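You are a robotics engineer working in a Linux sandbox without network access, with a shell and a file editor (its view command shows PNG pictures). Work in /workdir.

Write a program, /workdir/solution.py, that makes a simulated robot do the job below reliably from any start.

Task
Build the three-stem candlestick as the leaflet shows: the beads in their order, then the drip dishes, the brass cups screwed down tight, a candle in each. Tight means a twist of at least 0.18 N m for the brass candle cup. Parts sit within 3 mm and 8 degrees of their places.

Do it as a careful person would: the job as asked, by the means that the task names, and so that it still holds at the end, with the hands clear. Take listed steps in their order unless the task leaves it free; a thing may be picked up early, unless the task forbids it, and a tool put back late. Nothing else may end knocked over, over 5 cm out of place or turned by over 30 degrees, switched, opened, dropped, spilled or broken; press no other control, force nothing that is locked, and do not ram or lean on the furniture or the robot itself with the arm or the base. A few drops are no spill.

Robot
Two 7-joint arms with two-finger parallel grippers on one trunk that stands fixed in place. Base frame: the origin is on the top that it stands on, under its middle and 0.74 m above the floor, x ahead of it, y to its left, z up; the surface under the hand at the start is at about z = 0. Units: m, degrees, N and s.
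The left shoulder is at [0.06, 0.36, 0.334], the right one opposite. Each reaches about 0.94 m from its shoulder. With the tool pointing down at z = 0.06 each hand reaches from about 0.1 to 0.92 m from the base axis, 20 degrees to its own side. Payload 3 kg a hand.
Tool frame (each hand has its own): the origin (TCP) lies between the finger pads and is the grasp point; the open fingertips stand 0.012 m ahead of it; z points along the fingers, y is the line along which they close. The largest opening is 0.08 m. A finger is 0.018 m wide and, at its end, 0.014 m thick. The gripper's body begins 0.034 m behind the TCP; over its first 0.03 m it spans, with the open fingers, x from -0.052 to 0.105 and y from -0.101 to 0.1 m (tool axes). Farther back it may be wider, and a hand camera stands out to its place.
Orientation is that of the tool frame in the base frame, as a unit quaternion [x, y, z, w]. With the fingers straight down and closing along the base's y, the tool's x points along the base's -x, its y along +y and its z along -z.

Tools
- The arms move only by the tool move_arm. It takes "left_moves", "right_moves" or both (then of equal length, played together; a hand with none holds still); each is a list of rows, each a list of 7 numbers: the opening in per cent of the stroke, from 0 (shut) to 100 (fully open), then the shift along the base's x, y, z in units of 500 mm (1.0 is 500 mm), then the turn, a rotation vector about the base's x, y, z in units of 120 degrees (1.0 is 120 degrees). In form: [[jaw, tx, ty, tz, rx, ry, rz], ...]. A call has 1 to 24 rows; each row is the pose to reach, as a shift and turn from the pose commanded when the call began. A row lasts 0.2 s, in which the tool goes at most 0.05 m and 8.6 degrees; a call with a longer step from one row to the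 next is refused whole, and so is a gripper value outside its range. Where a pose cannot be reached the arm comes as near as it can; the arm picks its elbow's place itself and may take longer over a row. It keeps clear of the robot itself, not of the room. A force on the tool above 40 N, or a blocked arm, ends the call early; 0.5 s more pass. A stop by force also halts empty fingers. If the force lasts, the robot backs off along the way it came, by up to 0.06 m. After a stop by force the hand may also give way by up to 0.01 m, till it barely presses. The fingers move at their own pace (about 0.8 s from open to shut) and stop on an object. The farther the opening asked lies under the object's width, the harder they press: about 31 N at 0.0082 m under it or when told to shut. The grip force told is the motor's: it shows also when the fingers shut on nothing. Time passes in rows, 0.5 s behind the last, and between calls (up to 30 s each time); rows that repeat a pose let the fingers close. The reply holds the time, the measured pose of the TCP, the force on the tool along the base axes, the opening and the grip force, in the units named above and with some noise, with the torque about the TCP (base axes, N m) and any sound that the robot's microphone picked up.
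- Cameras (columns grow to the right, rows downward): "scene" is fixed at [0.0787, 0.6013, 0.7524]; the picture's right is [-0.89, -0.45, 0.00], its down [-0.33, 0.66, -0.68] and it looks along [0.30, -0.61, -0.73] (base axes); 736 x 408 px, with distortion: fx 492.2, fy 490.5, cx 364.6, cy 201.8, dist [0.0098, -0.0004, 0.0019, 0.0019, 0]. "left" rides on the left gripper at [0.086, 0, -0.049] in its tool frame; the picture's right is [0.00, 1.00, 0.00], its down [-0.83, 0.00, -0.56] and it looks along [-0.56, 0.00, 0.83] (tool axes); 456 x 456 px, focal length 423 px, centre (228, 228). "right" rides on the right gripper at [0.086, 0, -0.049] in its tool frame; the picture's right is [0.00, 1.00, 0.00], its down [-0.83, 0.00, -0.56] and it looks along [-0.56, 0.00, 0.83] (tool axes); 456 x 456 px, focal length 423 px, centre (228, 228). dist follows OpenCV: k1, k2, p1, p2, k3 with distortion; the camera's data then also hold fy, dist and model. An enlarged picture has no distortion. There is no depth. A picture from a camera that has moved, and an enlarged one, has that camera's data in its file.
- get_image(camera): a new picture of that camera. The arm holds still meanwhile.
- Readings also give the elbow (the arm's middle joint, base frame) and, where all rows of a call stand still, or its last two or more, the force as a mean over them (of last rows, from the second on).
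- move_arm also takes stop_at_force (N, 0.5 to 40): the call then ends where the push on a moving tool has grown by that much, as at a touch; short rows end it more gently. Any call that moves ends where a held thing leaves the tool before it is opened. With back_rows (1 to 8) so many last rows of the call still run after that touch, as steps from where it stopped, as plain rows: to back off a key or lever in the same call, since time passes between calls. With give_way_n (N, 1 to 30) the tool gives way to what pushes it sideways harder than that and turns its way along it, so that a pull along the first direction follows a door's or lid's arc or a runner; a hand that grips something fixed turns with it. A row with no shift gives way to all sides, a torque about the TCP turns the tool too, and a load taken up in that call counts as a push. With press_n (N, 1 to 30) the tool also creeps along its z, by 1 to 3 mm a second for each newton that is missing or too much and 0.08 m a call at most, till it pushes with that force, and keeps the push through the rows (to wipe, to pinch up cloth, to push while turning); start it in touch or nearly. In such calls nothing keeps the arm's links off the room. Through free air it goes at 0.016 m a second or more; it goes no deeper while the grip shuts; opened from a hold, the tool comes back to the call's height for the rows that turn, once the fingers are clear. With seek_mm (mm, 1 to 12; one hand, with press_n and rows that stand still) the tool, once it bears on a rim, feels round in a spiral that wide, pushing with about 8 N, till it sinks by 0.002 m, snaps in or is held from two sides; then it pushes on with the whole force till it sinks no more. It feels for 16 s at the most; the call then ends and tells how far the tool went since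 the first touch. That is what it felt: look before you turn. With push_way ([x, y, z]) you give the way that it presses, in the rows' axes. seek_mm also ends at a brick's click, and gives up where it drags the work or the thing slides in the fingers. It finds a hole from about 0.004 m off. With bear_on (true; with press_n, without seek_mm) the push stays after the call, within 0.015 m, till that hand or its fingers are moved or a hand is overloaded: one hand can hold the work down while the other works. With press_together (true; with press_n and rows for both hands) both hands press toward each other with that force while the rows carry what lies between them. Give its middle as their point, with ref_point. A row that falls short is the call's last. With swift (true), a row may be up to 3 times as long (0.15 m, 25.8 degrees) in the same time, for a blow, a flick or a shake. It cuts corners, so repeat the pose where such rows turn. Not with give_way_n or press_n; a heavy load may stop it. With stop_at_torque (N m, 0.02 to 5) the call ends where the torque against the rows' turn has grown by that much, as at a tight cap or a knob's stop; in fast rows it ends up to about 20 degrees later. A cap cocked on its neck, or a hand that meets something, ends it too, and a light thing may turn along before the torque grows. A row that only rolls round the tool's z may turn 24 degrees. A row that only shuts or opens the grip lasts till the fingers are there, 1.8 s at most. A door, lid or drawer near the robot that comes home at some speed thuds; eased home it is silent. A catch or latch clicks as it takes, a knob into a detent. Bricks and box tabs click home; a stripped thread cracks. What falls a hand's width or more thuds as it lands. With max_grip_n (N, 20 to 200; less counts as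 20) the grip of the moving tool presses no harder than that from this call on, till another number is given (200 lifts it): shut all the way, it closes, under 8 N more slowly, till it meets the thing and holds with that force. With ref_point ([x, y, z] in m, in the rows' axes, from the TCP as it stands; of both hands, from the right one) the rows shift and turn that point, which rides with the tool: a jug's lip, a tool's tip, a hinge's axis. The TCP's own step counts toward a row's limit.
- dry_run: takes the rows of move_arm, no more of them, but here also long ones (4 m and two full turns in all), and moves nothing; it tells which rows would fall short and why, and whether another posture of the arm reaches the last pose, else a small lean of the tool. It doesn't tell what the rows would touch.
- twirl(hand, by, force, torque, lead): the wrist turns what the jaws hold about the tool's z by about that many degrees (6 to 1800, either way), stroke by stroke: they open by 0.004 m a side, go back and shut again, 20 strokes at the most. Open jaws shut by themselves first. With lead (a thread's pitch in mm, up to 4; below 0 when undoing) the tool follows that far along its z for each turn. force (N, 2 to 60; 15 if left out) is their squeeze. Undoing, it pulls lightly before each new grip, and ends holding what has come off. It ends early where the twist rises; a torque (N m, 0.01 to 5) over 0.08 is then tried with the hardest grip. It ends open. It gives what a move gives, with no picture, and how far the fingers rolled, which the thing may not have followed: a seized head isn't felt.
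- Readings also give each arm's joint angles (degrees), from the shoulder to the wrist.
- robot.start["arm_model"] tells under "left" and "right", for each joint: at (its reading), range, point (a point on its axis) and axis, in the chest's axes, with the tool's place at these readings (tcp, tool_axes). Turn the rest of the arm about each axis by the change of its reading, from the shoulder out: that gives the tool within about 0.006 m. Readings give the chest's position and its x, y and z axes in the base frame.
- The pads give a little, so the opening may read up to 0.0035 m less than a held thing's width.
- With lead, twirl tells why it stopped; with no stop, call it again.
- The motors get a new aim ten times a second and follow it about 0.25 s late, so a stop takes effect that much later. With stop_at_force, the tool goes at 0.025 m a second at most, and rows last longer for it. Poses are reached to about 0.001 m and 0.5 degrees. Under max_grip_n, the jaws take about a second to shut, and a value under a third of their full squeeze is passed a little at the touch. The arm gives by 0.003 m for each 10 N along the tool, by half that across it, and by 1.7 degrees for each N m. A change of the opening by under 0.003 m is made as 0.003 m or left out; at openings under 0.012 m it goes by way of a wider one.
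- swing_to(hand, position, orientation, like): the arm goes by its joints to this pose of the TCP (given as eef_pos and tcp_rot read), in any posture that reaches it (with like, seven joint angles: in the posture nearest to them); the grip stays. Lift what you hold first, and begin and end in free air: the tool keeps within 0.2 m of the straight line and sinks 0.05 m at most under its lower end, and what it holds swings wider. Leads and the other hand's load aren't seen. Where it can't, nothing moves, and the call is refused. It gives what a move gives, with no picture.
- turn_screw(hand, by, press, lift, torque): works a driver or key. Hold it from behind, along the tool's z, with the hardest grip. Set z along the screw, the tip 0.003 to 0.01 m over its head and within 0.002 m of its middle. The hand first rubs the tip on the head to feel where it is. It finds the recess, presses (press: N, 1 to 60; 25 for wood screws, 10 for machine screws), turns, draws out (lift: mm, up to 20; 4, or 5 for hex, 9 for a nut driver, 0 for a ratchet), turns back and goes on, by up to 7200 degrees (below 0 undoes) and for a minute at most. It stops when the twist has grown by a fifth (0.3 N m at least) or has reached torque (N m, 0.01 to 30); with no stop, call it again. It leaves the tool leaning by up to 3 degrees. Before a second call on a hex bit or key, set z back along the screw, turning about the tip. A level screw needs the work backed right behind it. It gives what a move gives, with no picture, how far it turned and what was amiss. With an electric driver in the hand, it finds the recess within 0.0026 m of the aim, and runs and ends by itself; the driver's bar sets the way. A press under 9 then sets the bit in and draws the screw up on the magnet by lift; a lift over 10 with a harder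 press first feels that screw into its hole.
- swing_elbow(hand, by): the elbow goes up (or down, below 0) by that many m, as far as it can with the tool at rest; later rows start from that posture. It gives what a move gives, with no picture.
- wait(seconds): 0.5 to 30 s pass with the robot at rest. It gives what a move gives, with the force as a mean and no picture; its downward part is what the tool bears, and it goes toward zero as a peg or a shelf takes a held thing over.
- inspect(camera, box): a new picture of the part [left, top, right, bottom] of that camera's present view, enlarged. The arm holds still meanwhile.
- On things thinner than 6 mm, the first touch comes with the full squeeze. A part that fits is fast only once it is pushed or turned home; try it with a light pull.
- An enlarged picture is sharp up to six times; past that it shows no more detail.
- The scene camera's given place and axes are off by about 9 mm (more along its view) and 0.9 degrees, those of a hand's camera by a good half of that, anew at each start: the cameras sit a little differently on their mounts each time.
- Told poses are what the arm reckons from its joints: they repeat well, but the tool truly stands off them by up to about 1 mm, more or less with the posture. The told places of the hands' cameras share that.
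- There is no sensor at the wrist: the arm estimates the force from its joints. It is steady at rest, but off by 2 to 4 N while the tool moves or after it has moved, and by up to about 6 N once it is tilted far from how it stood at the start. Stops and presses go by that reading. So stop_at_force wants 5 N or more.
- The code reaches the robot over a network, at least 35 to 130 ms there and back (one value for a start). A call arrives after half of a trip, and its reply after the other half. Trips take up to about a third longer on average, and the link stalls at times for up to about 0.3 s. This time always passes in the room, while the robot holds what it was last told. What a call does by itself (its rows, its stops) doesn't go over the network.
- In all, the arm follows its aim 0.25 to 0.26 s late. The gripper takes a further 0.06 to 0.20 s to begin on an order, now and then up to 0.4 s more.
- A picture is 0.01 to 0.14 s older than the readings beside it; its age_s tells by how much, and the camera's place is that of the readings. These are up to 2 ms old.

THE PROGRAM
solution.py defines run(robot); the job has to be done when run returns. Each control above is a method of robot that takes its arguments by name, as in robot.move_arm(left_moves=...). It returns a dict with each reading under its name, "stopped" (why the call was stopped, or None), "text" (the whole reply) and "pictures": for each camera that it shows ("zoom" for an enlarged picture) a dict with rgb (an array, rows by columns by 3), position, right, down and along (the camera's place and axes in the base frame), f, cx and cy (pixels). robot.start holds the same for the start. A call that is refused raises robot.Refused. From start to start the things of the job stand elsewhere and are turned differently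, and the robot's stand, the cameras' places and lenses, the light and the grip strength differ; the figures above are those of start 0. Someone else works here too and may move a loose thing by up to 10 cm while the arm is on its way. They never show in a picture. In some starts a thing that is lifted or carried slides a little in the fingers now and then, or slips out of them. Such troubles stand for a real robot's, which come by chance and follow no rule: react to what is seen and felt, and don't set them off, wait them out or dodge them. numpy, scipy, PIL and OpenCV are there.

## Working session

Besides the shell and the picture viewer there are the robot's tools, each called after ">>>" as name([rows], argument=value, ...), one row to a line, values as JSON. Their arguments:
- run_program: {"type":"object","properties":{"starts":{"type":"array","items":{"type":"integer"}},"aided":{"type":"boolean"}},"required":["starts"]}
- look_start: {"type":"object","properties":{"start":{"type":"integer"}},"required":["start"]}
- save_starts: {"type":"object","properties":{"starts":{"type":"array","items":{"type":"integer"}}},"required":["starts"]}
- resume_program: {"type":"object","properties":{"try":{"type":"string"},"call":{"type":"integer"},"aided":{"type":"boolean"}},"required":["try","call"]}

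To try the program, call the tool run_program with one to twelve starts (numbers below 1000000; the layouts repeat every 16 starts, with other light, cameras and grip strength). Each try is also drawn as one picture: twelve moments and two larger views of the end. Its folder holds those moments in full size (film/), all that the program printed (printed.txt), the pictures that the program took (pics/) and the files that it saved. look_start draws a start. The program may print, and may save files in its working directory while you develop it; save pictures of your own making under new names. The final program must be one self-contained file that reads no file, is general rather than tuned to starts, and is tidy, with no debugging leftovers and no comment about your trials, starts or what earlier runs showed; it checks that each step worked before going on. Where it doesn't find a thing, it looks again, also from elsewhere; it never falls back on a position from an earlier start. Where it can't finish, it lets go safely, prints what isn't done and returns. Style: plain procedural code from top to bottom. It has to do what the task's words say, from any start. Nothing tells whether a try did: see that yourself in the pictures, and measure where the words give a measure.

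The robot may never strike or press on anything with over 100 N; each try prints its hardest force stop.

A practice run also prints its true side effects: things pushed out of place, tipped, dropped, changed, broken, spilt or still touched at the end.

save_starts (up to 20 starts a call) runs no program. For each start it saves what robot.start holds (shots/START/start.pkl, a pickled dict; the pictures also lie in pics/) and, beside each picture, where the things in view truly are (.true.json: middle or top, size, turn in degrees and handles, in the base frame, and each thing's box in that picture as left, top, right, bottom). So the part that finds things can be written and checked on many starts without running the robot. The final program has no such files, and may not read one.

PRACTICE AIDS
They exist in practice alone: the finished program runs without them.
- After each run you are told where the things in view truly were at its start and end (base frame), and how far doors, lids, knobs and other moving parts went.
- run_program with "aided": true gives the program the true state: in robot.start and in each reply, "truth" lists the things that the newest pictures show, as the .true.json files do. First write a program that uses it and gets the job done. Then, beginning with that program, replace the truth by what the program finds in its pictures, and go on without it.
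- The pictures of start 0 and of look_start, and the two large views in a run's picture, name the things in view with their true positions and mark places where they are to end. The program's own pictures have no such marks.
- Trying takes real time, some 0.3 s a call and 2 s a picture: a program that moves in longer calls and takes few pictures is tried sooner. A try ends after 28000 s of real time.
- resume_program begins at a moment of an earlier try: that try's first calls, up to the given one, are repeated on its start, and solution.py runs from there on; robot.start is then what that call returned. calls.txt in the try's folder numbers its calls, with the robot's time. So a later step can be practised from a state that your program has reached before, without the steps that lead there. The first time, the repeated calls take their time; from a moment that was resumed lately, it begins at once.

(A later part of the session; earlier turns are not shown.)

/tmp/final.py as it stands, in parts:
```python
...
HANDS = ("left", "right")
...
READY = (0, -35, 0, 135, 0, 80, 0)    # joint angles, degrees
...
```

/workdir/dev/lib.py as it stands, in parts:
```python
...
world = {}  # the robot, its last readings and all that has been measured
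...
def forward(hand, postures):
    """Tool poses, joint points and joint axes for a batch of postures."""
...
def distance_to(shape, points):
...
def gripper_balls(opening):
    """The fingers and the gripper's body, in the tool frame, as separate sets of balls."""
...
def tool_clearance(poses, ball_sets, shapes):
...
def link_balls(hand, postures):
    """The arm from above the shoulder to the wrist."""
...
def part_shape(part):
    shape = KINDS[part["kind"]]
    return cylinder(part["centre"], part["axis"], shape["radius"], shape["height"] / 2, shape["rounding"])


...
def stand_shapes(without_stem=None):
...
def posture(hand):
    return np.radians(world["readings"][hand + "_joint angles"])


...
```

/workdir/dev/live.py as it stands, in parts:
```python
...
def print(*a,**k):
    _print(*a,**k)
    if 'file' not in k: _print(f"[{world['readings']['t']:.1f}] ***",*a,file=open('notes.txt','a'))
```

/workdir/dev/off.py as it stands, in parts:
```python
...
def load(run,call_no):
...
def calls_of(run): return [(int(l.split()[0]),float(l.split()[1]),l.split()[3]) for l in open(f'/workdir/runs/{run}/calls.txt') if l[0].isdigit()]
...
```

```bash
cd /workdir && cat src/k_act.py src/l_job.py
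```

```text
# ------------------------------------------------------------------ handling

def checked(stopped, doing):
    if stopped:
        raise Setback(f"stopped while {doing}: {stopped}")


def can_slide(hand, T):
    return "fall short" not in call("dry_run", **rows_through(hand, line(tool_pose(hand), T, 0.01)))["text"]


def go_near(hand, options, offset):
    """Travel to the offset pose of the best option that can be got to; return that option's pose."""
    for _, T, q in options[:8]:
        world["tried"][hand].append(T)
        near, reached = inverse(hand, offset(T)[None], [q])
        if reached[0] and travel(hand, near[0]):
            checked(slide(hand, offset(T)), "closing in")
            if is_at(hand, offset(T)) and can_slide(hand, T):
                return T
    raise Setback(f"the {hand} arm found no way")


def last_look(hand, part):
    """See that the part is still there, and where exactly; return how far it is from where it was expected."""
    view = close_up(steady_picture(hand), part["centre"], 0.06 if part["kind"] == "candle" else 0.045)
    doubt(part)
    if view:
        guesses, give = around(part["centre"], 0.012, 0.006), (0.02, 0.02, 1e-4, 0.1)
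        centre, axis, score = fit(part["kind"], [view], guesses, part["axis"], give, (5, 2.5, 1.2, 0.8))
        note("last look", part["kind"], centre - part["centre"], angle_between(axis, part["axis"]), score)
        truth_of(part["kind"], centre)
        if score > 0.08 and np.linalg.norm(centre - part["centre"]) < 0.012 and angle_between(axis, part["axis"]) < 15:
            return centre - part["centre"]
    raise Setback(f"the {part['kind']} part is not where it was")


def reach_for(hand, part, opening, options):
    """Bring the open hand down to the part by one of the options; return the tool's pose."""
    take_turn(hand)
    set_jaws(hand, opening)
    T = go_near(hand, options, lambda T: backed(T, APPROACH))
    T = shifted(T, last_look(hand, part))
    checked(slide(hand, backed(T, APPROACH - 0.005)), "lining up")
    checked(slide(hand, T, 0.003, stop_at_force=8), "reaching for a part")
    if not is_at(hand, T):
        raise Setback(f"the hand did not get down to the {part['kind']} part")
    return T


def drag(hand, part, options):
    T, slack = reach_for(hand, part, FULL_OPENING, options), 0.015
    pull = T[:3, 1] * np.sign(T[:3, 1] @ (T[:3, 3] - part["centre"]))
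    slide(hand, shifted(T, (DRAG + slack) * pull), 0.004, stop_at_force=8)
    part["centre"] = part["centre"] + max((tool_pose(hand) - T)[:3, 3] @ pull - slack, 0) * pull
    checked(slide(hand, shifted(backed(tool_pose(hand), APPROACH), -slack * pull), 0.01), "drawing back")


def grasp(hand, part, grip, options):
    name, shape = part["kind"], KINDS[part["kind"]]
    opening = open_width(name, grip)
    narrowest = min(2 * shape["radius"], shape["height"] if abs(grip[1, 2]) > 0.3 else 1)
    T = reach_for(hand, part, opening, options)
    set_jaws(hand, 0, max_grip_n=HANDLING_GRIP)
    note("grip", grip_width(hand), (np.linalg.inv(T) @ tool_pose(hand)[:, 3])[:3])
    if not narrowest - 0.005 < grip_width(hand) < opening - JAW_PLAY + 0.003:
        set_jaws(hand, opening)
        raise Setback(f"the fingers did not close on the {name} part as they should")
    short_by = (np.linalg.inv(tool_pose(hand)) @ T)[:3, 3] * (1, 0, 1)
    world["held"], world["last taken"] = {"hand": hand, "part": part, "grip": shifted(grip, short_by)}, part
    truth_in_hand()


def is_held():
    held = world["held"]
    return bool(held) and grip_width(held["hand"]) > 0.008


def check_grip():
    if not is_held():
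        raise Setback("the part has left the fingers")


def lift(hand, way, distance=APPROACH):
    checked(slide(hand, way(tool_pose(hand), distance), 0.01), "lifting a part")
    check_grip()


def part_with():
    """From here on the part is not being carried; it is taken to be where the fingers have it now."""
    held, world["held"] = world["held"], None
    place = tool_pose(held["hand"]) @ held["grip"]
    held["part"].update(centre=place[:3, 3], axis=place[:3, 2])


def let_go(hand):
    if world["held"]:
        part_with()
    set_jaws(hand, grip_width(hand) + JAW_PLAY)
    checked(slide(hand, backed(tool_pose(hand), APPROACH), 0.012), "drawing back")


def set_down(hand, options):
    T = go_near(hand, options, lambda T: backed(T, APPROACH))
    truth_in_hand()
    checked(slide(hand, backed(T, MOST_SLIDE), 0.004, stop_at_force=8), "lowering a part")
    for _ in range(2):
        stopped = slide(hand, raised(T, -0.001), 0.0015, stop_at_force=5)
        note("set down", stopped, tool_pose(hand)[:3, 3] - T[:3, 3])
        if not stopped or is_at(hand, T):
            break
    check_grip()
    let_go(hand)


# ----------------------------------------------------------- work on a stem

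def shows_dish(wide, stem):
    place, give = seat("dish", stem), (0.008, 0.008, 0.002, 0.02)
    view = crop(wide, place, 0.045)
    return view and fit("dish", [view], place, UP, give, (8, 4, 2, 1.2))[2] > least_score("dish")


def line_up(hand, stem):
    """Look at the stem; return the tool's pose with the held part's foot on the stem's top."""
    held, wide = world["held"], steady_picture(hand)
    seen = sight_crown(wide, stem, 0.012)
    truth_in_hand()
    if not seen or (held["part"]["kind"] == "cup" and not shows_dish(wide, stem)):
        raise Setback("the stem is not as it was left")
    top = seen[0] + (KINDS["cup"]["height"] / 2 if crown(stem)[0] == "cup" else 0) * UP
    now = tool_pose(hand) @ held["grip"]
    upright = pose(top + KINDS[held["part"]["kind"]]["height"] / 2 * UP, upright_to(now[:3, 2]).T @ now[:3, :3])
    return upright @ np.linalg.inv(held["grip"])


def sink(hand, height):
    """Lower the held part until it bears, or the tool is down at that height."""
    T = tool_pose(hand)
    slide(hand, raised(T, height - T[2, 3]), 0.0025, stop_at_force=7)
    note("sink", tool_pose(hand)[2, 3] - height, world["readings"]["stopped"], world["readings"][hand + "_wrist_force"])
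    check_grip()


def feel_in(hand):
    """Feel round for the hole; tell whether the part went into it."""
    stopped = move(hand, np.array([tool_pose(hand)] * 2), press_n=8, seek_mm=6, push_way=[0, 0, -1])
    note("seek", stopped, tool_pose(hand)[:3, 3])
    check_grip()
    return "sank" in (stopped or "")


def roll(hand, degrees, **options):
    T = tool_pose(hand)
    turns = np.linspace(0, degrees, int(np.ceil(abs(degrees) / 16)) + 1)[1:]
    return move(hand, np.array([T @ pose(rotation=turn(UP, by)) for by in turns]), **options)


def enter(hand, name, touching, way_down):
    """Bring the part down from the tool's height at which it touches; tell whether it went on, or in."""
    def depth():
        return touching - tool_pose(hand)[2, 3]

    lowest = touching - way_down - 0.006 * (name == "candle")
    sink(hand, lowest)
    if name == "cup":
        return depth() < 0.0065 and (depth() > 0.0022 or feel_in(hand))
    if depth() < 0.009 and feel_in(hand):
        sink(hand, lowest)
        return name == "candle" or depth() > 0.009
    return depth() > 0.009


def put_on(hand, stem, options):
    """Bring the held part over the stem and down on it as far as it has to go."""
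    name, grip = world["held"]["part"]["kind"], world["held"]["grip"]
    foot = crown(stem)[1] + (KINDS["cup"]["height"] / 2 if name == "candle" else 0)
    way_down = foot + KINDS[name]["height"] / 2 - release_height(name, stem, grip)
    go_near(hand, options, lambda T: raised(T, way_down + HOVER_GAP))
    for _ in range(2):
        T = line_up(hand, stem)
        checked(slide(hand, raised(T, MOST_SLIDE), 0.01), "nearing the stem")
        if enter(hand, name, T[2, 3], way_down):
            note("put on", name, T[:3, 3] - tool_pose(hand)[:3, 3], way_down)
            truth_near(name)
            return
        if name == "cup":
            roll(hand, -16)
        checked(slide(hand, raised(T, HOVER_GAP), 0.01), "lifting a part")
    raise Setback(f"the {name} part did not go onto its stem")


def screw_down(hand):
    """Run the cup down until it bears on the dish and the twist has risen to TIGHT."""
    for by, torque in ((1500, TIGHT), (800, TIGHT), (120, TIGHT - 0.05)):
        stopped = call("twirl", hand=hand, by=by, force=60, torque=torque, lead=PITCH / MM)["stopped"]
        world["opening"][hand] = grip_width(hand)
        note("twirl", tool_pose(hand)[:3, 3], world["readings"]["text"][world["readings"]["text"].find("fingers rolled"):])
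        truth_near("cup"); truth_near("base")
        if stopped:
            break
    world["tight"] = "rose to the torque asked" in (stopped or "")


def unscrew(hand):
    """Undo a cup that has got tight before it was home, and keep hold of it."""
    world["tight"] = False
    for _ in range(3):
        stopped = call("twirl", hand=hand, by=-1000, force=60, lead=-PITCH / MM)["stopped"]
        note("untwirl", tool_pose(hand)[:3, 3], world["readings"]["text"][world["readings"]["text"].find("fingers rolled"):])
        if stopped:
            break


def rise_on_stem(hand, name, stem):
    """How far above its seat a part of that kind stands upright on the stem; None if it doesn't."""
    place, views, tilt_give = seat(name, stem), [], 0.01 if name == "cup" else 0.1
    guesses = np.concatenate([around(place + rise * UP, 0.004, 0.004) for rise in (0, 0.006, 0.012, 0.02)])
    for count in range(5):
        wide = look_at(hand, place, 0.21, unlike(views)) if count else steady_picture(hand)
        view = wide and close_up(wide, place, 0.06 if name == "candle" else 0.045)
        views += [view] if view else []
        if view and len(views) > 1:
            centre, axis, score = fit(name, views[-2:], guesses, UP, (0.008, 0.008, 0.02, tilt_give), (4, 2, 1.2, 0.8))
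            note("seated", name, centre - place, angle_between(axis, UP), score)
            truth_of(name, centre)
            in_line = np.linalg.norm((centre - place)[:2]) < 0.008 and angle_between(axis, UP) < 7
            if in_line and score > least_score(name) + 0.15:
                return centre[2] - place[2]
    return None


def is_home(name, rise):
    return rise is not None and -2 * SEATED < rise < SEATED and (name != "cup" or world["tight"])


def confirm(hand, name, stem):
    if name == "cup":
        locate_stand(hand, stem)
    if not is_home(name, rise_on_stem(hand, name, stem)):
        raise Setback(f"the {name} part does not sit on its stem as it should")


def review(hand, stem):
    """Dishes and candles sit loosely; if one is no longer on top of its stem, its step is due again."""
    stack = world["stacks"][stem]
    if stack and stack[-1] in ("dish", "candle") and rise_on_stem(hand, stack[-1], stem) is None:
        print(f"the {stack.pop()} has come off stem {stem + 1}")


def mount(hand, stem, options):
    name, grip = world["held"]["part"]["kind"], world["held"]["grip"]
    put_on(hand, stem, options)
    if name == "cup":
        part_with()
        checked(roll(hand, FIRST_TURN, press_n=3, max_grip_n=200), "starting the thread")
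        too_high = (tool_pose(hand) @ grip)[2, 3] - seat(name, stem)[2] - THREAD_LENGTH
        if too_high > 0.002:
            set_jaws(hand, grip_width(hand) + JAW_PLAY / 2)
            checked(slide(hand, raised(tool_pose(hand), -too_high), 0.002, stop_at_force=8), "taking a deeper hold")
        screw_down(hand)
    let_go(hand)
    confirm(hand, name, stem)


# ------------------------------------------------------------------- the job

def get_bearings():
    """Find the stand, calibrate both cameras on it, and survey the table."""
    world["room"] = room_about(pose((0.3, 0, 0)), pose((0.46, 0, 0)), 0.6) + [box(pose((0.4, 0, 0)), (0.25, 0.6, 0.14))]
    for hand in HANDS:
        x, _, z = tool_pose(hand)[:3, 3]
        checked(slide(hand, shifted(tool_pose(hand), (min(0.45 - x, 0), 0, max(0.32 - z, 0))), 0.03), "drawing back")
    take_turn("left")
    locate_stand("left")
    views = survey("left")
    measure_room(views)
    calibrate("left")
    measure_room(views)
    note_parts(views)
    take_turn("right")
    calibrate("right")
    study_new_parts()
    world["rack"] = [box(pose(part["centre"] * (1, 1, 0), world["floors"][1]["pose"][:3, :3]), RACK_HALF)
                     for part in world["parts"] if part["kind"] == "candle" and part["axis"][2] > 0.9]


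def next_move(name, stem):
    """The part to take next, and its plan: one of that kind if any can be got at, else one that is in the way."""
    wanted = [part for part in world["parts"] if part["kind"] == name]
    wanted.sort(key=lambda part: (-round(part["axis"][2], 1), np.linalg.norm(part["centre"] - on_stem(stem, 0))))
    choices = []
    for part in wanted:
        plan = plan_for(part, stem)
        if plan:
            note("plan", name, part["centre"], part["axis"], plan["hand"], slant_of(plan["grip"]) if "grip" in plan else "drag", plan.get("grip", np.eye(4))[1, 2], plan["cost"], plan.get("stem"))
            choices.append((plan["cost"] + 5 * (not part["sure"]), part, plan))
            if choices[-1][0] < 4:
                break
    _, part, plan = min(choices, key=lambda choice: choice[0], default=(None, None, None))
    pick_cost = plan["picks"][0][0] if plan else np.inf
    if pick_cost > EASY:
        for hemmed_in in [part] if plan else wanted:
            part, plan = plan_clearing(hemmed_in, stem, pick_cost) or (part, plan)
    if not plan:
        for part in wanted:
            doubt(part)
        raise Setback(f"no {name} part is to be found within reach")
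    return part, plan


def advance(name, stem):
    """Bring a part of that kind one move nearer to its stem; tell whether it is home."""
    study_new_parts()
    part, plan = next_move(name, stem)
    if "grip" not in plan:
        drag(plan["hand"], part, plan["picks"])
        return False
    grasp(plan["hand"], part, plan["grip"], plan["picks"])
    lift(plan["hand"], raised if part["kind"] == "candle" else backed)
    if "stem" in plan:
        mount(plan["hand"], stem, plan["goals"])
    else:
        set_down(plan["hand"], plan["goals"])
    return "stem" in plan


def get_clear(hand):
    """Bring the hand, with what it still holds, clear of what it was working on."""
    call("wait", seconds=1)
    if world["held"] and not is_held():
        part_with()
    if not world["held"] and world["opening"][hand] == 0:
        set_jaws(hand, grip_width(hand) + JAW_PLAY)
    held = world["held"]
    shapes = world["floors"] + things(held and held["part"])
    if tool_clearance(tool_pose(hand)[None], carried_balls(hand), shapes)[0] < SWING_ROOM:
        slide(hand, (raised if held else backed)(tool_pose(hand), OFF_STEM), 0.008)


def put_down(hand):
    """Put what the hand still holds on a free spot."""
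    if world["held"]:
        part, grip = world["held"]["part"], world["held"]["grip"]
        spots = free_spots(part, HANDS)
        set_down(hand, stand_ups(hand, part, grip, spots) or set_downs(hand, part, grip, lying_lean(grip), spots))


def finish(name, stem, rise):
    """Take hold of a part that is on its stem but not home; screw it down, or take it off to start afresh."""
    part, grip = world["last taken"], grip_for(name, 0)
    part.update(centre=seat(name, stem) + rise * UP, axis=UP)
    options = {hand: picks(hand, part, grip) for hand in HANDS}
    hand = min(HANDS, key=lambda hand: options[hand][0][0] if options[hand] else np.inf)
    grasp(hand, part, grip, options[hand])
    if name != "cup" or world["tight"]:
        if name == "cup":
            unscrew(hand)
        lift(hand, raised, OFF_STEM)
        mount(hand, stem, mountings(hand, part, grip, stem))
    else:
        part_with()
        screw_down(hand)
        let_go(hand)
        confirm(hand, name, stem)


def recover(name, stem):
    """After a setback, look at everything afresh; tell whether the part is home after all."""
    hand = world["working hand"]
    get_clear(hand)
    take_turn(hand)
    locate_stand(hand, stem)
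    rise = rise_on_stem(hand, name, stem) if world["last taken"] and not world["held"] else None
    if rise is None:
        world["tight"] = False
        put_down(hand)
        review(hand, stem)
        note_parts(survey(hand, widely=world["setbacks"] > 1))
    elif not is_home(name, rise):
        finish(name, stem, rise)
    return rise is not None


def do_step(name, stem):
    """Work on a step of the leaflet until it is done, or an earlier one is due again; tell whether it came to that."""
    world.update({"tight": False, "last taken": None, "setbacks": 0, "tried": {hand: [] for hand in HANDS}})
    action = advance
    for _ in range(MOST_MOVES):
        try:
            if action(name, stem):
                forget(world["last taken"])
                world["stacks"][stem].append(name)
            if steps_left()[:1] != [(name, stem)]:
                return True
            action = advance
        except Setback as setback:
            print(f"{name} for stem {stem + 1}: {setback}")
            action = recover
            world["setbacks"] += 1
            if world["setbacks"] > MOST_SETBACKS:
                break
    return False


def look_over():
    for stem in range(3):
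        review(world["working hand"], stem)


def build():
    for _ in range(len(JOB) + MOST_REPEATS):
        if not steps_left():
            persist(look_over)
        if not steps_left() or not do_step(*steps_left()[0]):
            return


def withdraw():
    """Put down whatever is still held, and leave both hands well clear of the work."""
    hand = world["working hand"]
    get_clear(hand)
    put_down(hand)
    take_turn(hand)
    if not travel(hand, np.radians(READY)):
        raise Setback(f"the {hand} arm found no way")


def let_go_here():
    """Lower the held part straight down until it bears, and leave it there."""
    hand = world["working hand"]
    slide(hand, raised(tool_pose(hand), -tool_pose(hand)[2, 3]), 0.005, stop_at_force=6)
    let_go(hand)


def persist(action):
    """Try something up to three times; tell whether it worked."""
    for _ in range(3):
        try:
            action()
            return True
        except Setback as setback:
            print(setback)
    return False


def run(robot):
    world.update({
        "robot": robot, "readings": robot.start, "arms": {hand: read_arm(robot.start, hand) for hand in HANDS},
        "working hand": "left", "held": None, "opening": dict.fromkeys(HANDS, FULL_OPENING),
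        "trail": {hand: [] for hand in HANDS}, "mount error": dict.fromkeys(HANDS, np.eye(4)),
        "floors": [box(pose((0, 0, -0.5)), (3, 3, 0.5))], "rack": [], "parts": [],
        "stand": None, "stacks": [[], [], []],
    })
    if persist(get_bearings):
        build()
    if not persist(withdraw) and is_held():
        persist(let_go_here)
    for name, stem in steps_left():
        print(f"not done: {name} on stem {stem + 1}")
```

```bash
cd /workdir && cat dev/off.py dev/live.py dev/note.py dev/final.sh dev/build.sh dev/verdict.py; ls runs | tail -30
```

```text
# offline: restore a dumped world
import pickle,ast,re,time,numpy as np
exec(open('/workdir/dev/lib.py').read()); NOTES=False
np.set_printoptions(precision=3,suppress=True,linewidth=200)
def dumps(run):
    f=open(f'/workdir/runs/{run}/worlds.pkl','rb'); out=[]
    try:
        while True: out.append(pickle.load(f))
    except EOFError: return out
def load(run,call_no):
    n,tag,w=[d for d in dumps(run) if d[0]<=call_no][-1]
    world.clear(); world.update(w); R={'t':0}
    for l in open(f'/workdir/runs/{run}/moves.txt'):
        m=re.match(r'(\d+) \S+ \S+ (\w+) (\[.*?\]) (\[.*?\]) (\S+)',l)
        if int(m.group(1))<=call_no:
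            h=m.group(2); R[h+'_joint angles']=ast.literal_eval(m.group(4)); R[h+'_grip_width']=float(m.group(5))
            T=forward(h,np.radians(R[h+'_joint angles']))[0][0]; R[h+'_eef_pos']=ast.literal_eval(m.group(3)); R[h+'_tcp_rot']=Rotation.from_matrix(T[:3,:3]).as_quat()
    world['readings']=R
    return tag
import json,glob,os
def view_at(run,n):
    F=sorted([f for f in glob.glob(f'/workdir/runs/{run}/pics/*.json') if 'true' not in f and '/000_' not in f],key=lambda f:int(os.path.basename(f).split('_')[0]))
    N=[c for c,_,k in calls_of(run) if k in('inspect','get_image')]; assert len(F)==len(N),(len(F),len(N))
    k=N.index(n); f=F[k]; d=json.load(open(f)); rgb=cv2.imread(f[:-4]+'png')[...,::-1].copy()
    while 'zoom' in F[k]: k-=1
    hand='left' if 'left' in F[k] else 'right'
    T=pose(d['position'],Rotation.from_matrix(np.column_stack([d['right'],d['down'],d['along']])).as_matrix())
    return {'hand':hand,'rgb':rgb,'told':T,'f':d['f'],'middle':np.array([d['cx'],d['cy']])-.5,'tool':T@np.linalg.inv(CAMERA_MOUNT),'opening':.04}
def calls_of(run): return [(int(l.split()[0]),float(l.split()[1]),l.split()[3]) for l in open(f'/workdir/runs/{run}/calls.txt') if l[0].isdigit()]
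def drawn(view,name,c,a):
    im=view['rgb'][...,::-1].copy(); P,N,W=edge_points(KINDS[name],np.array([c]),np.array([a]),camera_pose(view)[:3,3])
    for p,w in zip(project(view,P[0]),W[0]):
        if w>0: cv2.circle(im,tuple(int(v) for v in (p*8).round()),12,(0,0,255),-1,cv2.LINE_AA,3)
    return im


import pickle as _pk
_call,_advance,_recover=call,advance,recover
_seen=[]; _n=[0]
def call(control,**a):
    _n[0]+=1
    r=_call(control,**a)
    if control in('move_arm','swing_to','twirl'):
        h=a.get('hand') or ('left' if 'left_moves' in a else 'right')
        print(_n[0],r['t'],control,h,r[h+'_eef_pos'],r[h+'_joint angles'],r[h+'_grip_width'],r[h+'_wrist_force'],r['stopped'],file=open('moves.txt','a'))
    txt=r.get('text','')
    if 'sound' in txt or 'heard' in txt: note('SOUND',[l for l in txt.split('\n') if 'sound' in l or 'heard' in l])
    for o in r.get('truth',[]):
        c=np.array(o.get('centre',(9,9,9)))
        if min(np.linalg.norm(c-tool_pose(h)[:3,3]) for h in HANDS)<.045 and world['held']: continue
        if not any(n==o['name'] and np.linalg.norm(c-p)<.004 for n,p in _seen):
            if world['readings']['t']>60 and c[2]<.07 or any(n==o['name'] for n,_ in _seen) and not any(k in o['name'] for k in('bead','dish','cup','red candle')): note('NEWPOS',_n[0],o['name'],o['centre'],o.get('yaw'),o.get('tilt'))
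            _seen.append((o['name'],c))
    return r
def _dump(tag):
    _pk.dump((_n[0],tag,{k:v for k,v in world.items() if k not in('robot','readings')}),open('worlds.pkl','ab'))
    note('==',*tag,'call',_n[0])
def advance(n,s): _dump(('advance',n,s)); return _advance(n,s)
def recover(n,s): _dump(('recover',n,s)); return _recover(n,s)

_print=print
def print(*a,**k):
    _print(*a,**k)
    if 'file' not in k: _print(f"[{world['readings']['t']:.1f}] ***",*a,file=open('notes.txt','a'))


def note(*a):
    if NOTES: print(f"   [{world['readings']['t']:.1f}]",*[np.round(v*(1000 if np.size(v)>1 and np.abs(v).max()<.03 else 1),1 if np.size(v)>1 and np.abs(v).max()<.03 else 4).tolist() if isinstance(v,(np.ndarray,float,np.floating)) else v for v in a],file=open('notes.txt','a'))
NOTES=True
NAMES=dict(green='green',blue='blue',purple='purple',yellow='yellow',orange='orange d',dish='dish',cup='cup',candle='red candle',base='base')
def nearest_truth(k,p):
    C=[o for o in world['readings'].get('truth',[]) if NAMES[k] in o['name'] and 'rack' not in o['name']]
    return min(C,key=lambda o:np.linalg.norm(o['centre']-p)) if C else None
def truth_in_hand():
    h=world['held']; T=tool_pose(h['hand']); o=nearest_truth(h['part']['kind'],T[:3,3])
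    if o: note('     truth in hand',(np.linalg.inv(T)@np.r_[o['centre'],1])[:3]-h['grip'][:3,3],'tilt',o.get('tilt'),'expected',angle_between((T@h['grip'])[:3,2],UP))
def truth_near(k):
    o=nearest_truth(k,tool_pose(world['working hand'])[:3,3])
    if o: note('     truth',o['centre'],o.get('yaw'),o.get('tilt'))
def truth_of(k,c):
    o=nearest_truth(k,c)
    if o: note('     off truth',c-np.array(o['centre']),'true tilt',o.get('tilt'))
#!/bin/bash
# final build: the source without the notes
cd /workdir; cat src/[a-y]_*.py | grep -vE '^\s*(note\(|truth_)' | python3 -c "
import sys,re
s=sys.stdin.read()
s=re.sub(r'\n{4,}','\n\n\n',s)
s=re.sub(r'\n+(# -{3,})',r'\n\n\n\1',s)
open('${1:-solution.py}','w').write(s.rstrip()+'\n')"
#!/bin/bash
# usage: build.sh out extra-files...
cd /workdir; out=$1; shift; cat src/[a-y]_*.py "$@" > $out
# per run: setbacks, sounds, largest forces
import sys,re,ast,numpy as np
for r in sys.argv[1:]:
    r=r.split('/')[-1]; N=open(f'/workdir/runs/{r}/notes.txt').read().split('\n')
    print('##',r,'moves',sum('== advance' in l for l in N),'recovers',sum('== recover' in l for l in N),'last',N[-2][:14])
    for l in N:
        if '***' in l or 'SOUND' in l or 'fall short' in l: print('  ',l.strip()[:200])
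    for l in open(f'/workdir/runs/{r}/moves.txt'):
        m=re.match(r'(\d+) (\S+) (\S+) (\w+) (\[.*?\]) (\[.*?\]) (\S+) (\[.*?\]) (.*)',l)
        if np.linalg.norm(ast.literal_eval(m.group(8)))>13 or not re.match('None|.*changed by as much|.*torque asked|.*it sank',m.group(9)): print('   F',l[:260].strip())
041_start63
043_start48
043_start50
043_start51
043_start56
043_start60
043_start61
043_start62
044_start49
044_start52
044_start54
044_start57
044_start60
044_start62
045_start48
046_start48
047_start48
048_start48
049_start48
050_start48
051_start64
051_start65
051_start66
051_start67
051_start68
051_start69
051_start70
051_start71
052_start67
052_start71
```

```bash
cd /workdir && dev/build.sh dev/lib.py dev/note.py && cat > /tmp/t1.py <<'E'
exec(open('/workdir/dev/off.py').read())
print(load('052_start67',266))
q=posture('left'); print(np.degrees(q))
T,P,A=forward('left',q)
print(T[0]); print(P[0]); print(A[0])
B=link_balls('left',q[None])
print(B[0])
print(world['stand'], world['stacks'])
for name,S in (('stand',stand_shapes()),('room',world['room']),('rack',world['rack']),('parts',[part_shape(p) for p in world['parts']]),('floors',world['floors'])):
    for i,s in enumerate(S):
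        g=distance_to(s,B[0,:,:3])-B[0,:,3]
        h=tool_clearance(T,gripper_balls(.05),[s])
        if g.min()<.06 or h[0]<.03: print(name,i,s['pose'][:3,3],s['half'],g.min().round(4),g.argmin(),h)
E
python3 /tmp/t1.py; grep -n -B6 -A6 '^266 ' runs/052_start67/moves.txt; sed -n 1,60p runs/051_start67/printed.txt; ls runs/051_start67
```

```text
('recover', 'green', 2)
[ 57.   58.6   0.9  77.7 -68.1  37.4 -69.2]
[[ 0.738 -0.022  0.674  0.516]
 [-0.006 -1.    -0.027 -0.266]
 [ 0.674  0.016 -0.738  0.035]
 [ 0.     0.     0.     1.   ]]
[[ 0.06   0.36   0.334]
 [ 0.06   0.36   0.334]
 [ 0.207  0.134  0.499]
 [ 0.229  0.097  0.428]
 [ 0.402 -0.179  0.208]
 [ 0.402 -0.179  0.208]
 [ 0.449 -0.263  0.109]]
[[ 0.     0.    -1.   ]
 [ 0.838  0.545  0.   ]
 [-0.465  0.716 -0.521]
 [ 0.843  0.538 -0.013]
 [-0.364  0.588  0.723]
 [ 0.682 -0.36   0.636]
 [-0.674  0.027  0.738]]
[[ 0.163  0.202  0.449  0.07 ]
 [ 0.192  0.156  0.482  0.07 ]
 [ 0.187  0.07   0.429  0.07 ]
 [ 0.271  0.124  0.428  0.07 ]
 [ 0.285  0.009  0.439  0.07 ]
 [ 0.311 -0.032  0.388  0.07 ]
 [ 0.34  -0.079  0.33   0.062]
 [ 0.388 -0.104  0.375  0.06 ]
 [ 0.369 -0.126  0.273  0.062]
 [ 0.417 -0.151  0.317  0.06 ]
 [ 0.402 -0.179  0.208  0.062]
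 [ 0.449 -0.204  0.252  0.06 ]]
[[ 1.    -0.003  0.     0.386]
 [ 0.003  1.     0.    -0.049]
 [ 0.     0.     1.     0.   ]
 [ 0.     0.     0.     1.   ]] [['green'], [], []]
stand 1 [ 0.386 -0.139  0.059] [0.    0.059] 0.031 10 [0.03]
room 0 [ 0.663 -0.042  0.109] [0.05  0.214 0.16 ] 0.1463 11 [0.024]
parts 5 [ 0.445 -0.365  0.027] [0.013 0.013] 0.1807 10 [0.015]
parts 13 [ 0.525 -0.258  0.018] [0.013 0.012] 0.1556 10 [-0.002]
floors 0 [ 0.   0.  -0.5] [3.  3.  0.5] 0.1456 10 [0.018]
floors 1 [ 0.352 -0.05   0.   ] [0.14  0.32  0.012] 0.1336 10 [0.016]
81-253 314.3 swing_to left [0.3549, -0.0852, 0.1714] [49.5, 8.2, 6.7, 140.9, 0.1, 15.8, -4.0] 0.0469 [-0.9, -0.9, 1.9] None
82-257 317.9 move_arm left [0.3549, -0.0853, 0.1712] [49.5, 8.3, 6.7, 140.8, 0.1, 15.8, -4.1] 0.0469 [-0.5, -0.5, 2.0] None
83-258 321.2 swing_to left [0.4958, -0.2579, 0.181] [55.9, 39.7, 4.9, 89.5, -61.5, 44.3, -78.2] 0.0469 [-0.2, 0.3, 2.1] None
84-259 322.4 swing_to left [0.4956, -0.2582, 0.0516] [58.1, 53.9, 1.2, 83.5, -68.1, 38.9, -68.1] 0.0469 [0.5, 0.9, 2.1] None
85-260 323.2 move_arm left [0.4951, -0.2571, 0.0505] [57.7, 53.6, 1.3, 84.1, -68.3, 37.9, -68.3] 0.0469 [0.2, 0.9, 1.2] None
86-265 325.3 move_arm left [0.4991, -0.2571, 0.0476] [57.8, 54.5, 1.1, 82.9, -68.2, 38.6, -68.2] 0.0469 [-0.6, -0.6, 2.2] None
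87:266 328.1 move_arm left [0.5165, -0.2652, 0.0343] [57.0, 58.6, 0.9, 77.7, -68.1, 37.4, -69.2] 0.0469 [-0.7, 1.1, -0.2] stopped in row 12 (left hand): the arm was blocked (forearm on something outside); the commanded pose is now the measured one
88-268 331.8 move_arm left [0.4766, -0.2638, 0.0784] [59.1, 49.6, 1.8, 87.1, -68.1, 39.6, -67.1] 0.0469 [0.5, 0.1, 0.6] None
89-269 334.7 swing_to left [0.3957, 0.0075, 0.4593] [47.3, -6.2, 4.6, 105.8, -12.9, 92.3, -47.5] 0.0469 [0.7, -2.1, -0.1] None
90-274 337.9 swing_to left [0.3725, -0.0434, 0.4418] [52.0, 7.5, 10.0, 92.6, -22.1, 106.9, -38.9] 0.0469 [2.1, -0.2, 0.7] None
91-277 341.3 swing_to left [0.3602, -0.2704, 0.4407] [72.9, 28.0, 1.3, 67.5, -34.3, 88.4, -82.3] 0.0469 [0.7, 0.0, 1.2] None
92-278 342.1 move_arm left [0.3591, -0.2747, 0.4418] [73.0, 28.3, 1.6, 67.0, -34.4, 88.0, -83.2] 0.0469 [0.9, 1.2, -0.3] None
93-281 346.6 swing_to left [0.1865, -0.0957, 0.2356] [68.8, -5.0, 5.7, 140.0, 0.6, 45.0, -83.5] 0.0469 [0.0, -2.1, 0.4] None
green for stem 3: stopped while reaching for a part: stopped in row 11 (left hand): the arm was blocked (forearm on something outside); the commanded pose is now the measured one
blue for stem 3: the right arm was stopped on its way: stopped (right hand): the held thing left the tool; the commanded pose is now the measured one
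calls.txt
film
film.png
pics
printed.txt
solution.py
```

```bash
cd /workdir && ls runs/052_start67/film runs/051_start67/film; ls runs/052_start67/pics | sed -n 1,10p; ls view | head -50; ls start0 start0/pics
```

```text
runs/051_start67/film:
00_0s.png
01_39s.png
02_108s.png
03_158s.png
04_253s.png
05_354s.png
06_545s.png
07_749s.png
08_937s.png
09_1129s.png
10_1501s.png
11_1712s.png

runs/052_start67/film:
00_0s.png
01_39s.png
02_107s.png
03_156s.png
04_225s.png
05_314s.png
06_485s.png
07_672s.png
08_829s.png
09_1023s.png
10_1375s.png
11_1591s.png
000_left.json
000_left.png
000_right.json
000_right.png
000_scene.json
000_scene.png
008_left.json
008_left.png
009_zoom.json
009_zoom.png
a.png
b.png
board.png
c.png
cups.png
keep.png
m.png
m2.png
pole.png
rack.png
sc0.png
sc1.png
sc2.png
sc3.png
t5.txt
start0:
pics

start0/pics:
000_left.json
000_left.png
000_right.json
000_right.png
000_scene.json
000_scene.png
```

View /workdir/runs/052_start67/film.png

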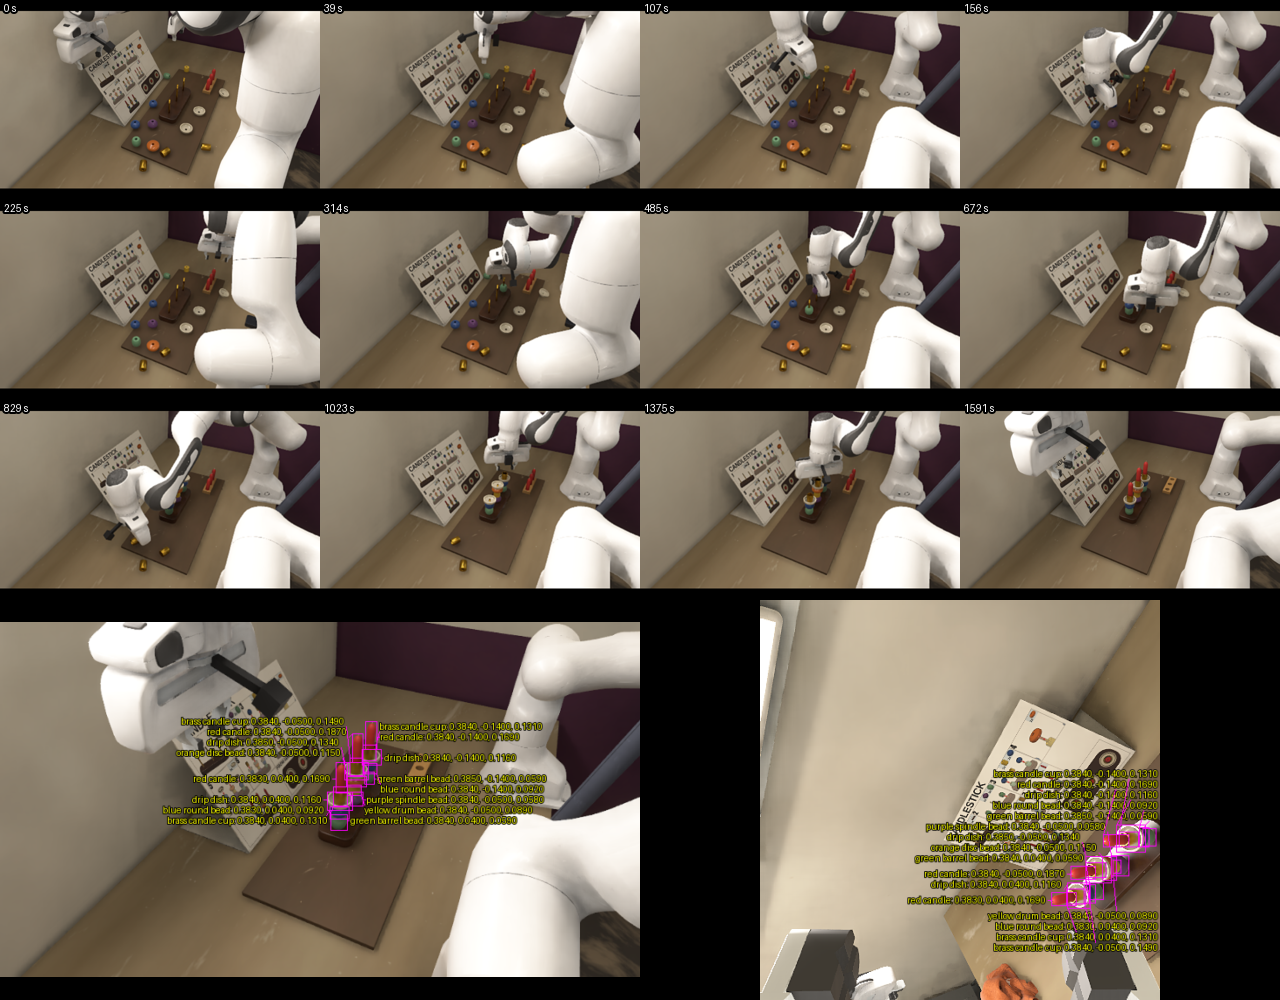

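```bash
cd /workdir && cat runs/052_start67/pics/000_scene.json; cat > /tmp/t2.py <<'E'
exec(open('/workdir/dev/off.py').read())
run='052_start67'
d=json.load(open(f'runs/{run}/pics/000_scene.json'))
C=calls_of(run); ims=[]
for f in ['03_156s','05_314s','08_829s','07_672s']:
    t=int(f[3:-1]); n=min(C,key=lambda c:abs(c[1]-t-.5))[0]
    load(run,n); im=cv2.imread(f'runs/{run}/film/{f}.png'); print(im.shape,n)
    s=im.shape[1]/736
    R=np.column_stack([d['right'],d['down'],d['along']])
    for h in HANDS:
        if h+'_joint angles' not in world['readings']: continue
        q=posture(h); B=link_balls(h,q[None])[0]
        for i,b in enumerate(B):
            l=(b[:3]-d['position'])@R
            if l[2]<.25: continue
            u=(l[:2]/l[2]*d['f']+(d['cx'],d['cy']))*s
            cv2.circle(im,tuple(int(v) for v in u),int(b[3]/l[2]*d['f']*s),(0,0,255) if i in(7,9,11) else (0,255,0),1)
    ims.append(im)
cv2.imwrite('view/a.png',np.vstack([np.hstack(ims[:2]),np.hstack(ims[2:])]))
E
python3 /tmp/t2.py
```

```text
{"position": [0.1349, 0.6656, 0.6941], "right": [-0.9036, -0.4284, 0.0], "down": [-0.2813, 0.5932, -0.7543], "along": [0.3232, -0.6816, -0.6565], "f": 487.9, "cx": 364.6, "cy": 201.8, "fy": 486.2, "dist": [0.0098, -0.0004, 0.0019, 0.0019, 0], "model": "radial", "age_s": 0.097}Traceback (most recent call last):
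  File "/tmp/t2.py", line 7, in <module>
    load(run,n); im=cv2.imread(f'runs/{run}/film/{f}.png'); print(im.shape,n)
    ~~~~^^^^^^^
  File "<string>", line 11, in load
IndexError: list index out of range
```

View /workdir/view/a.png

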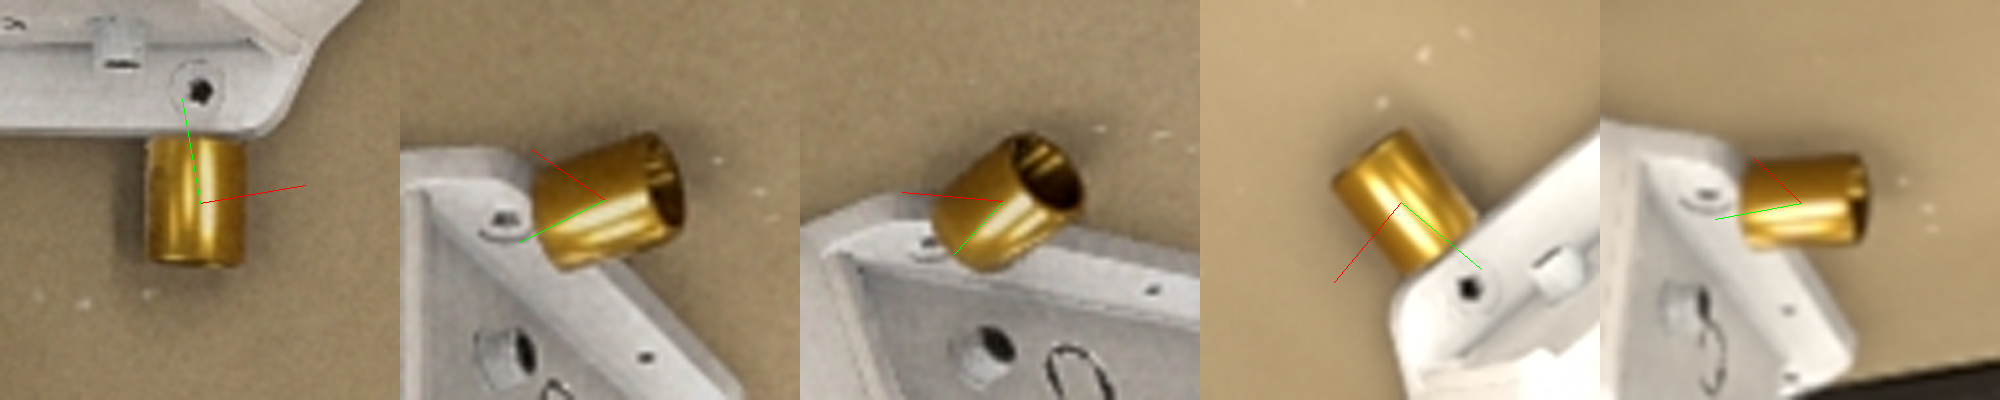

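```bash
cd /workdir && sed -i "s/\['03_156s','05_314s','08_829s','07_672s'\]/['06_485s','05_314s','08_829s','07_672s']/" /tmp/t2.py && python3 /tmp/t2.py
```

```text
(400, 640, 3) 379
(400, 640, 3) 253
(400, 640, 3) 646
(400, 640, 3) 533
```

View /workdir/view/a.png

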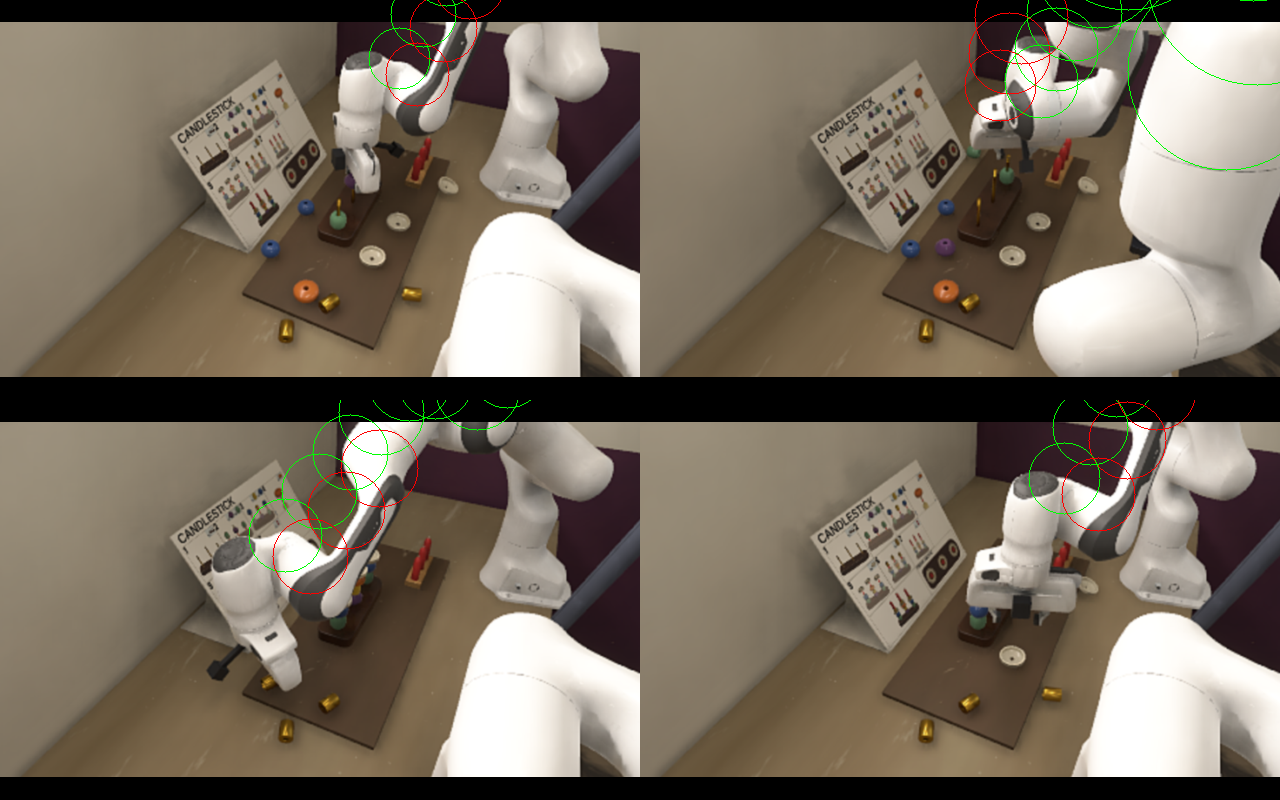

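```bash
cd /workdir && sed -i "s/u=(l\[:2\]\/l\[2\]\*d\['f'\]+(d\['cx'\],d\['cy'\]))\*s/u=(l[:2]\/l[2]*d['f']+(d['cx'],d['cy']))*s+(0,22)/" /tmp/t2.py && cat >> /tmp/t2.py <<'E'
for h in HANDS:
    T,P,A=forward(h,np.radians(READY)); print(h); print(np.hstack([P[0],A[0]])); print(T[0])
E
python3 /tmp/t2.py; ls runs/051_start6[4-9]/film | head -80
```

```text
(400, 640, 3) 379
(400, 640, 3) 253
(400, 640, 3) 646
(400, 640, 3) 533
left
[[ 0.06   0.36   0.334  0.     0.    -1.   ]
 [ 0.06   0.36   0.334 -0.     1.     0.   ]
 [-0.121  0.36   0.593  0.574  0.    -0.819]
 [-0.054  0.36   0.64  -0.     1.    -0.   ]
 [ 0.339  0.36   0.655 -0.985 -0.     0.174]
 [ 0.339  0.36   0.655 -0.     1.    -0.   ]
 [ 0.427  0.36   0.548 -0.     0.     1.   ]]
[[-1.    -0.     0.     0.427]
 [-0.     1.    -0.     0.36 ]
 [-0.    -0.    -1.     0.448]
 [ 0.     0.     0.     1.   ]]
right
[[ 0.06  -0.36   0.334  0.     0.     1.   ]
 [ 0.06  -0.36   0.334 -0.     1.     0.   ]
 [-0.121 -0.36   0.593 -0.574 -0.     0.819]
 [-0.054 -0.36   0.64  -0.     1.     0.   ]
 [ 0.339 -0.36   0.655  0.985  0.    -0.174]
 [ 0.339 -0.36   0.655 -0.     1.    -0.   ]
 [ 0.427 -0.36   0.548  0.    -0.    -1.   ]]
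[[-1.    -0.     0.     0.427]
 [-0.     1.    -0.    -0.36 ]
 [-0.    -0.    -1.     0.448]
 [ 0.     0.     0.     1.   ]]
runs/051_start64/film:
00_0s.png
01_39s.png
02_107s.png
03_159s.png
04_227s.png
05_354s.png
06_486s.png
07_750s.png
08_950s.png
09_1124s.png
10_1446s.png
11_1651s.png

runs/051_start65/film:
00_0s.png
01_39s.png
02_89s.png
03_159s.png
04_234s.png
05_327s.png
06_460s.png
07_637s.png
08_861s.png
09_1078s.png
10_1284s.png
11_1491s.png

runs/051_start66/film:
00_0s.png
01_55s.png
02_107s.png
03_175s.png
04_250s.png
05_398s.png
06_550s.png
07_805s.png
08_946s.png
09_1218s.png
10_1441s.png
11_1749s.png

runs/051_start67/film:
00_0s.png
01_39s.png
02_108s.png
03_158s.png
04_253s.png
05_354s.png
06_545s.png
07_749s.png
08_937s.png
09_1129s.png
10_1501s.png
11_1712s.png

runs/051_start68/film:
00_0s.png
01_41s.png
02_91s.png
03_158s.png
04_224s.png
05_315s.png
06_437s.png
07_607s.png
08_791s.png
09_1054s.png
10_1297s.png
11_1509s.png

runs/051_start69/film:
00_0s.png
01_39s.png
02_90s.png
03_158s.png
04_225s.png
05_315s.png
06_435s.png
07_599s.png
08_808s.png
```

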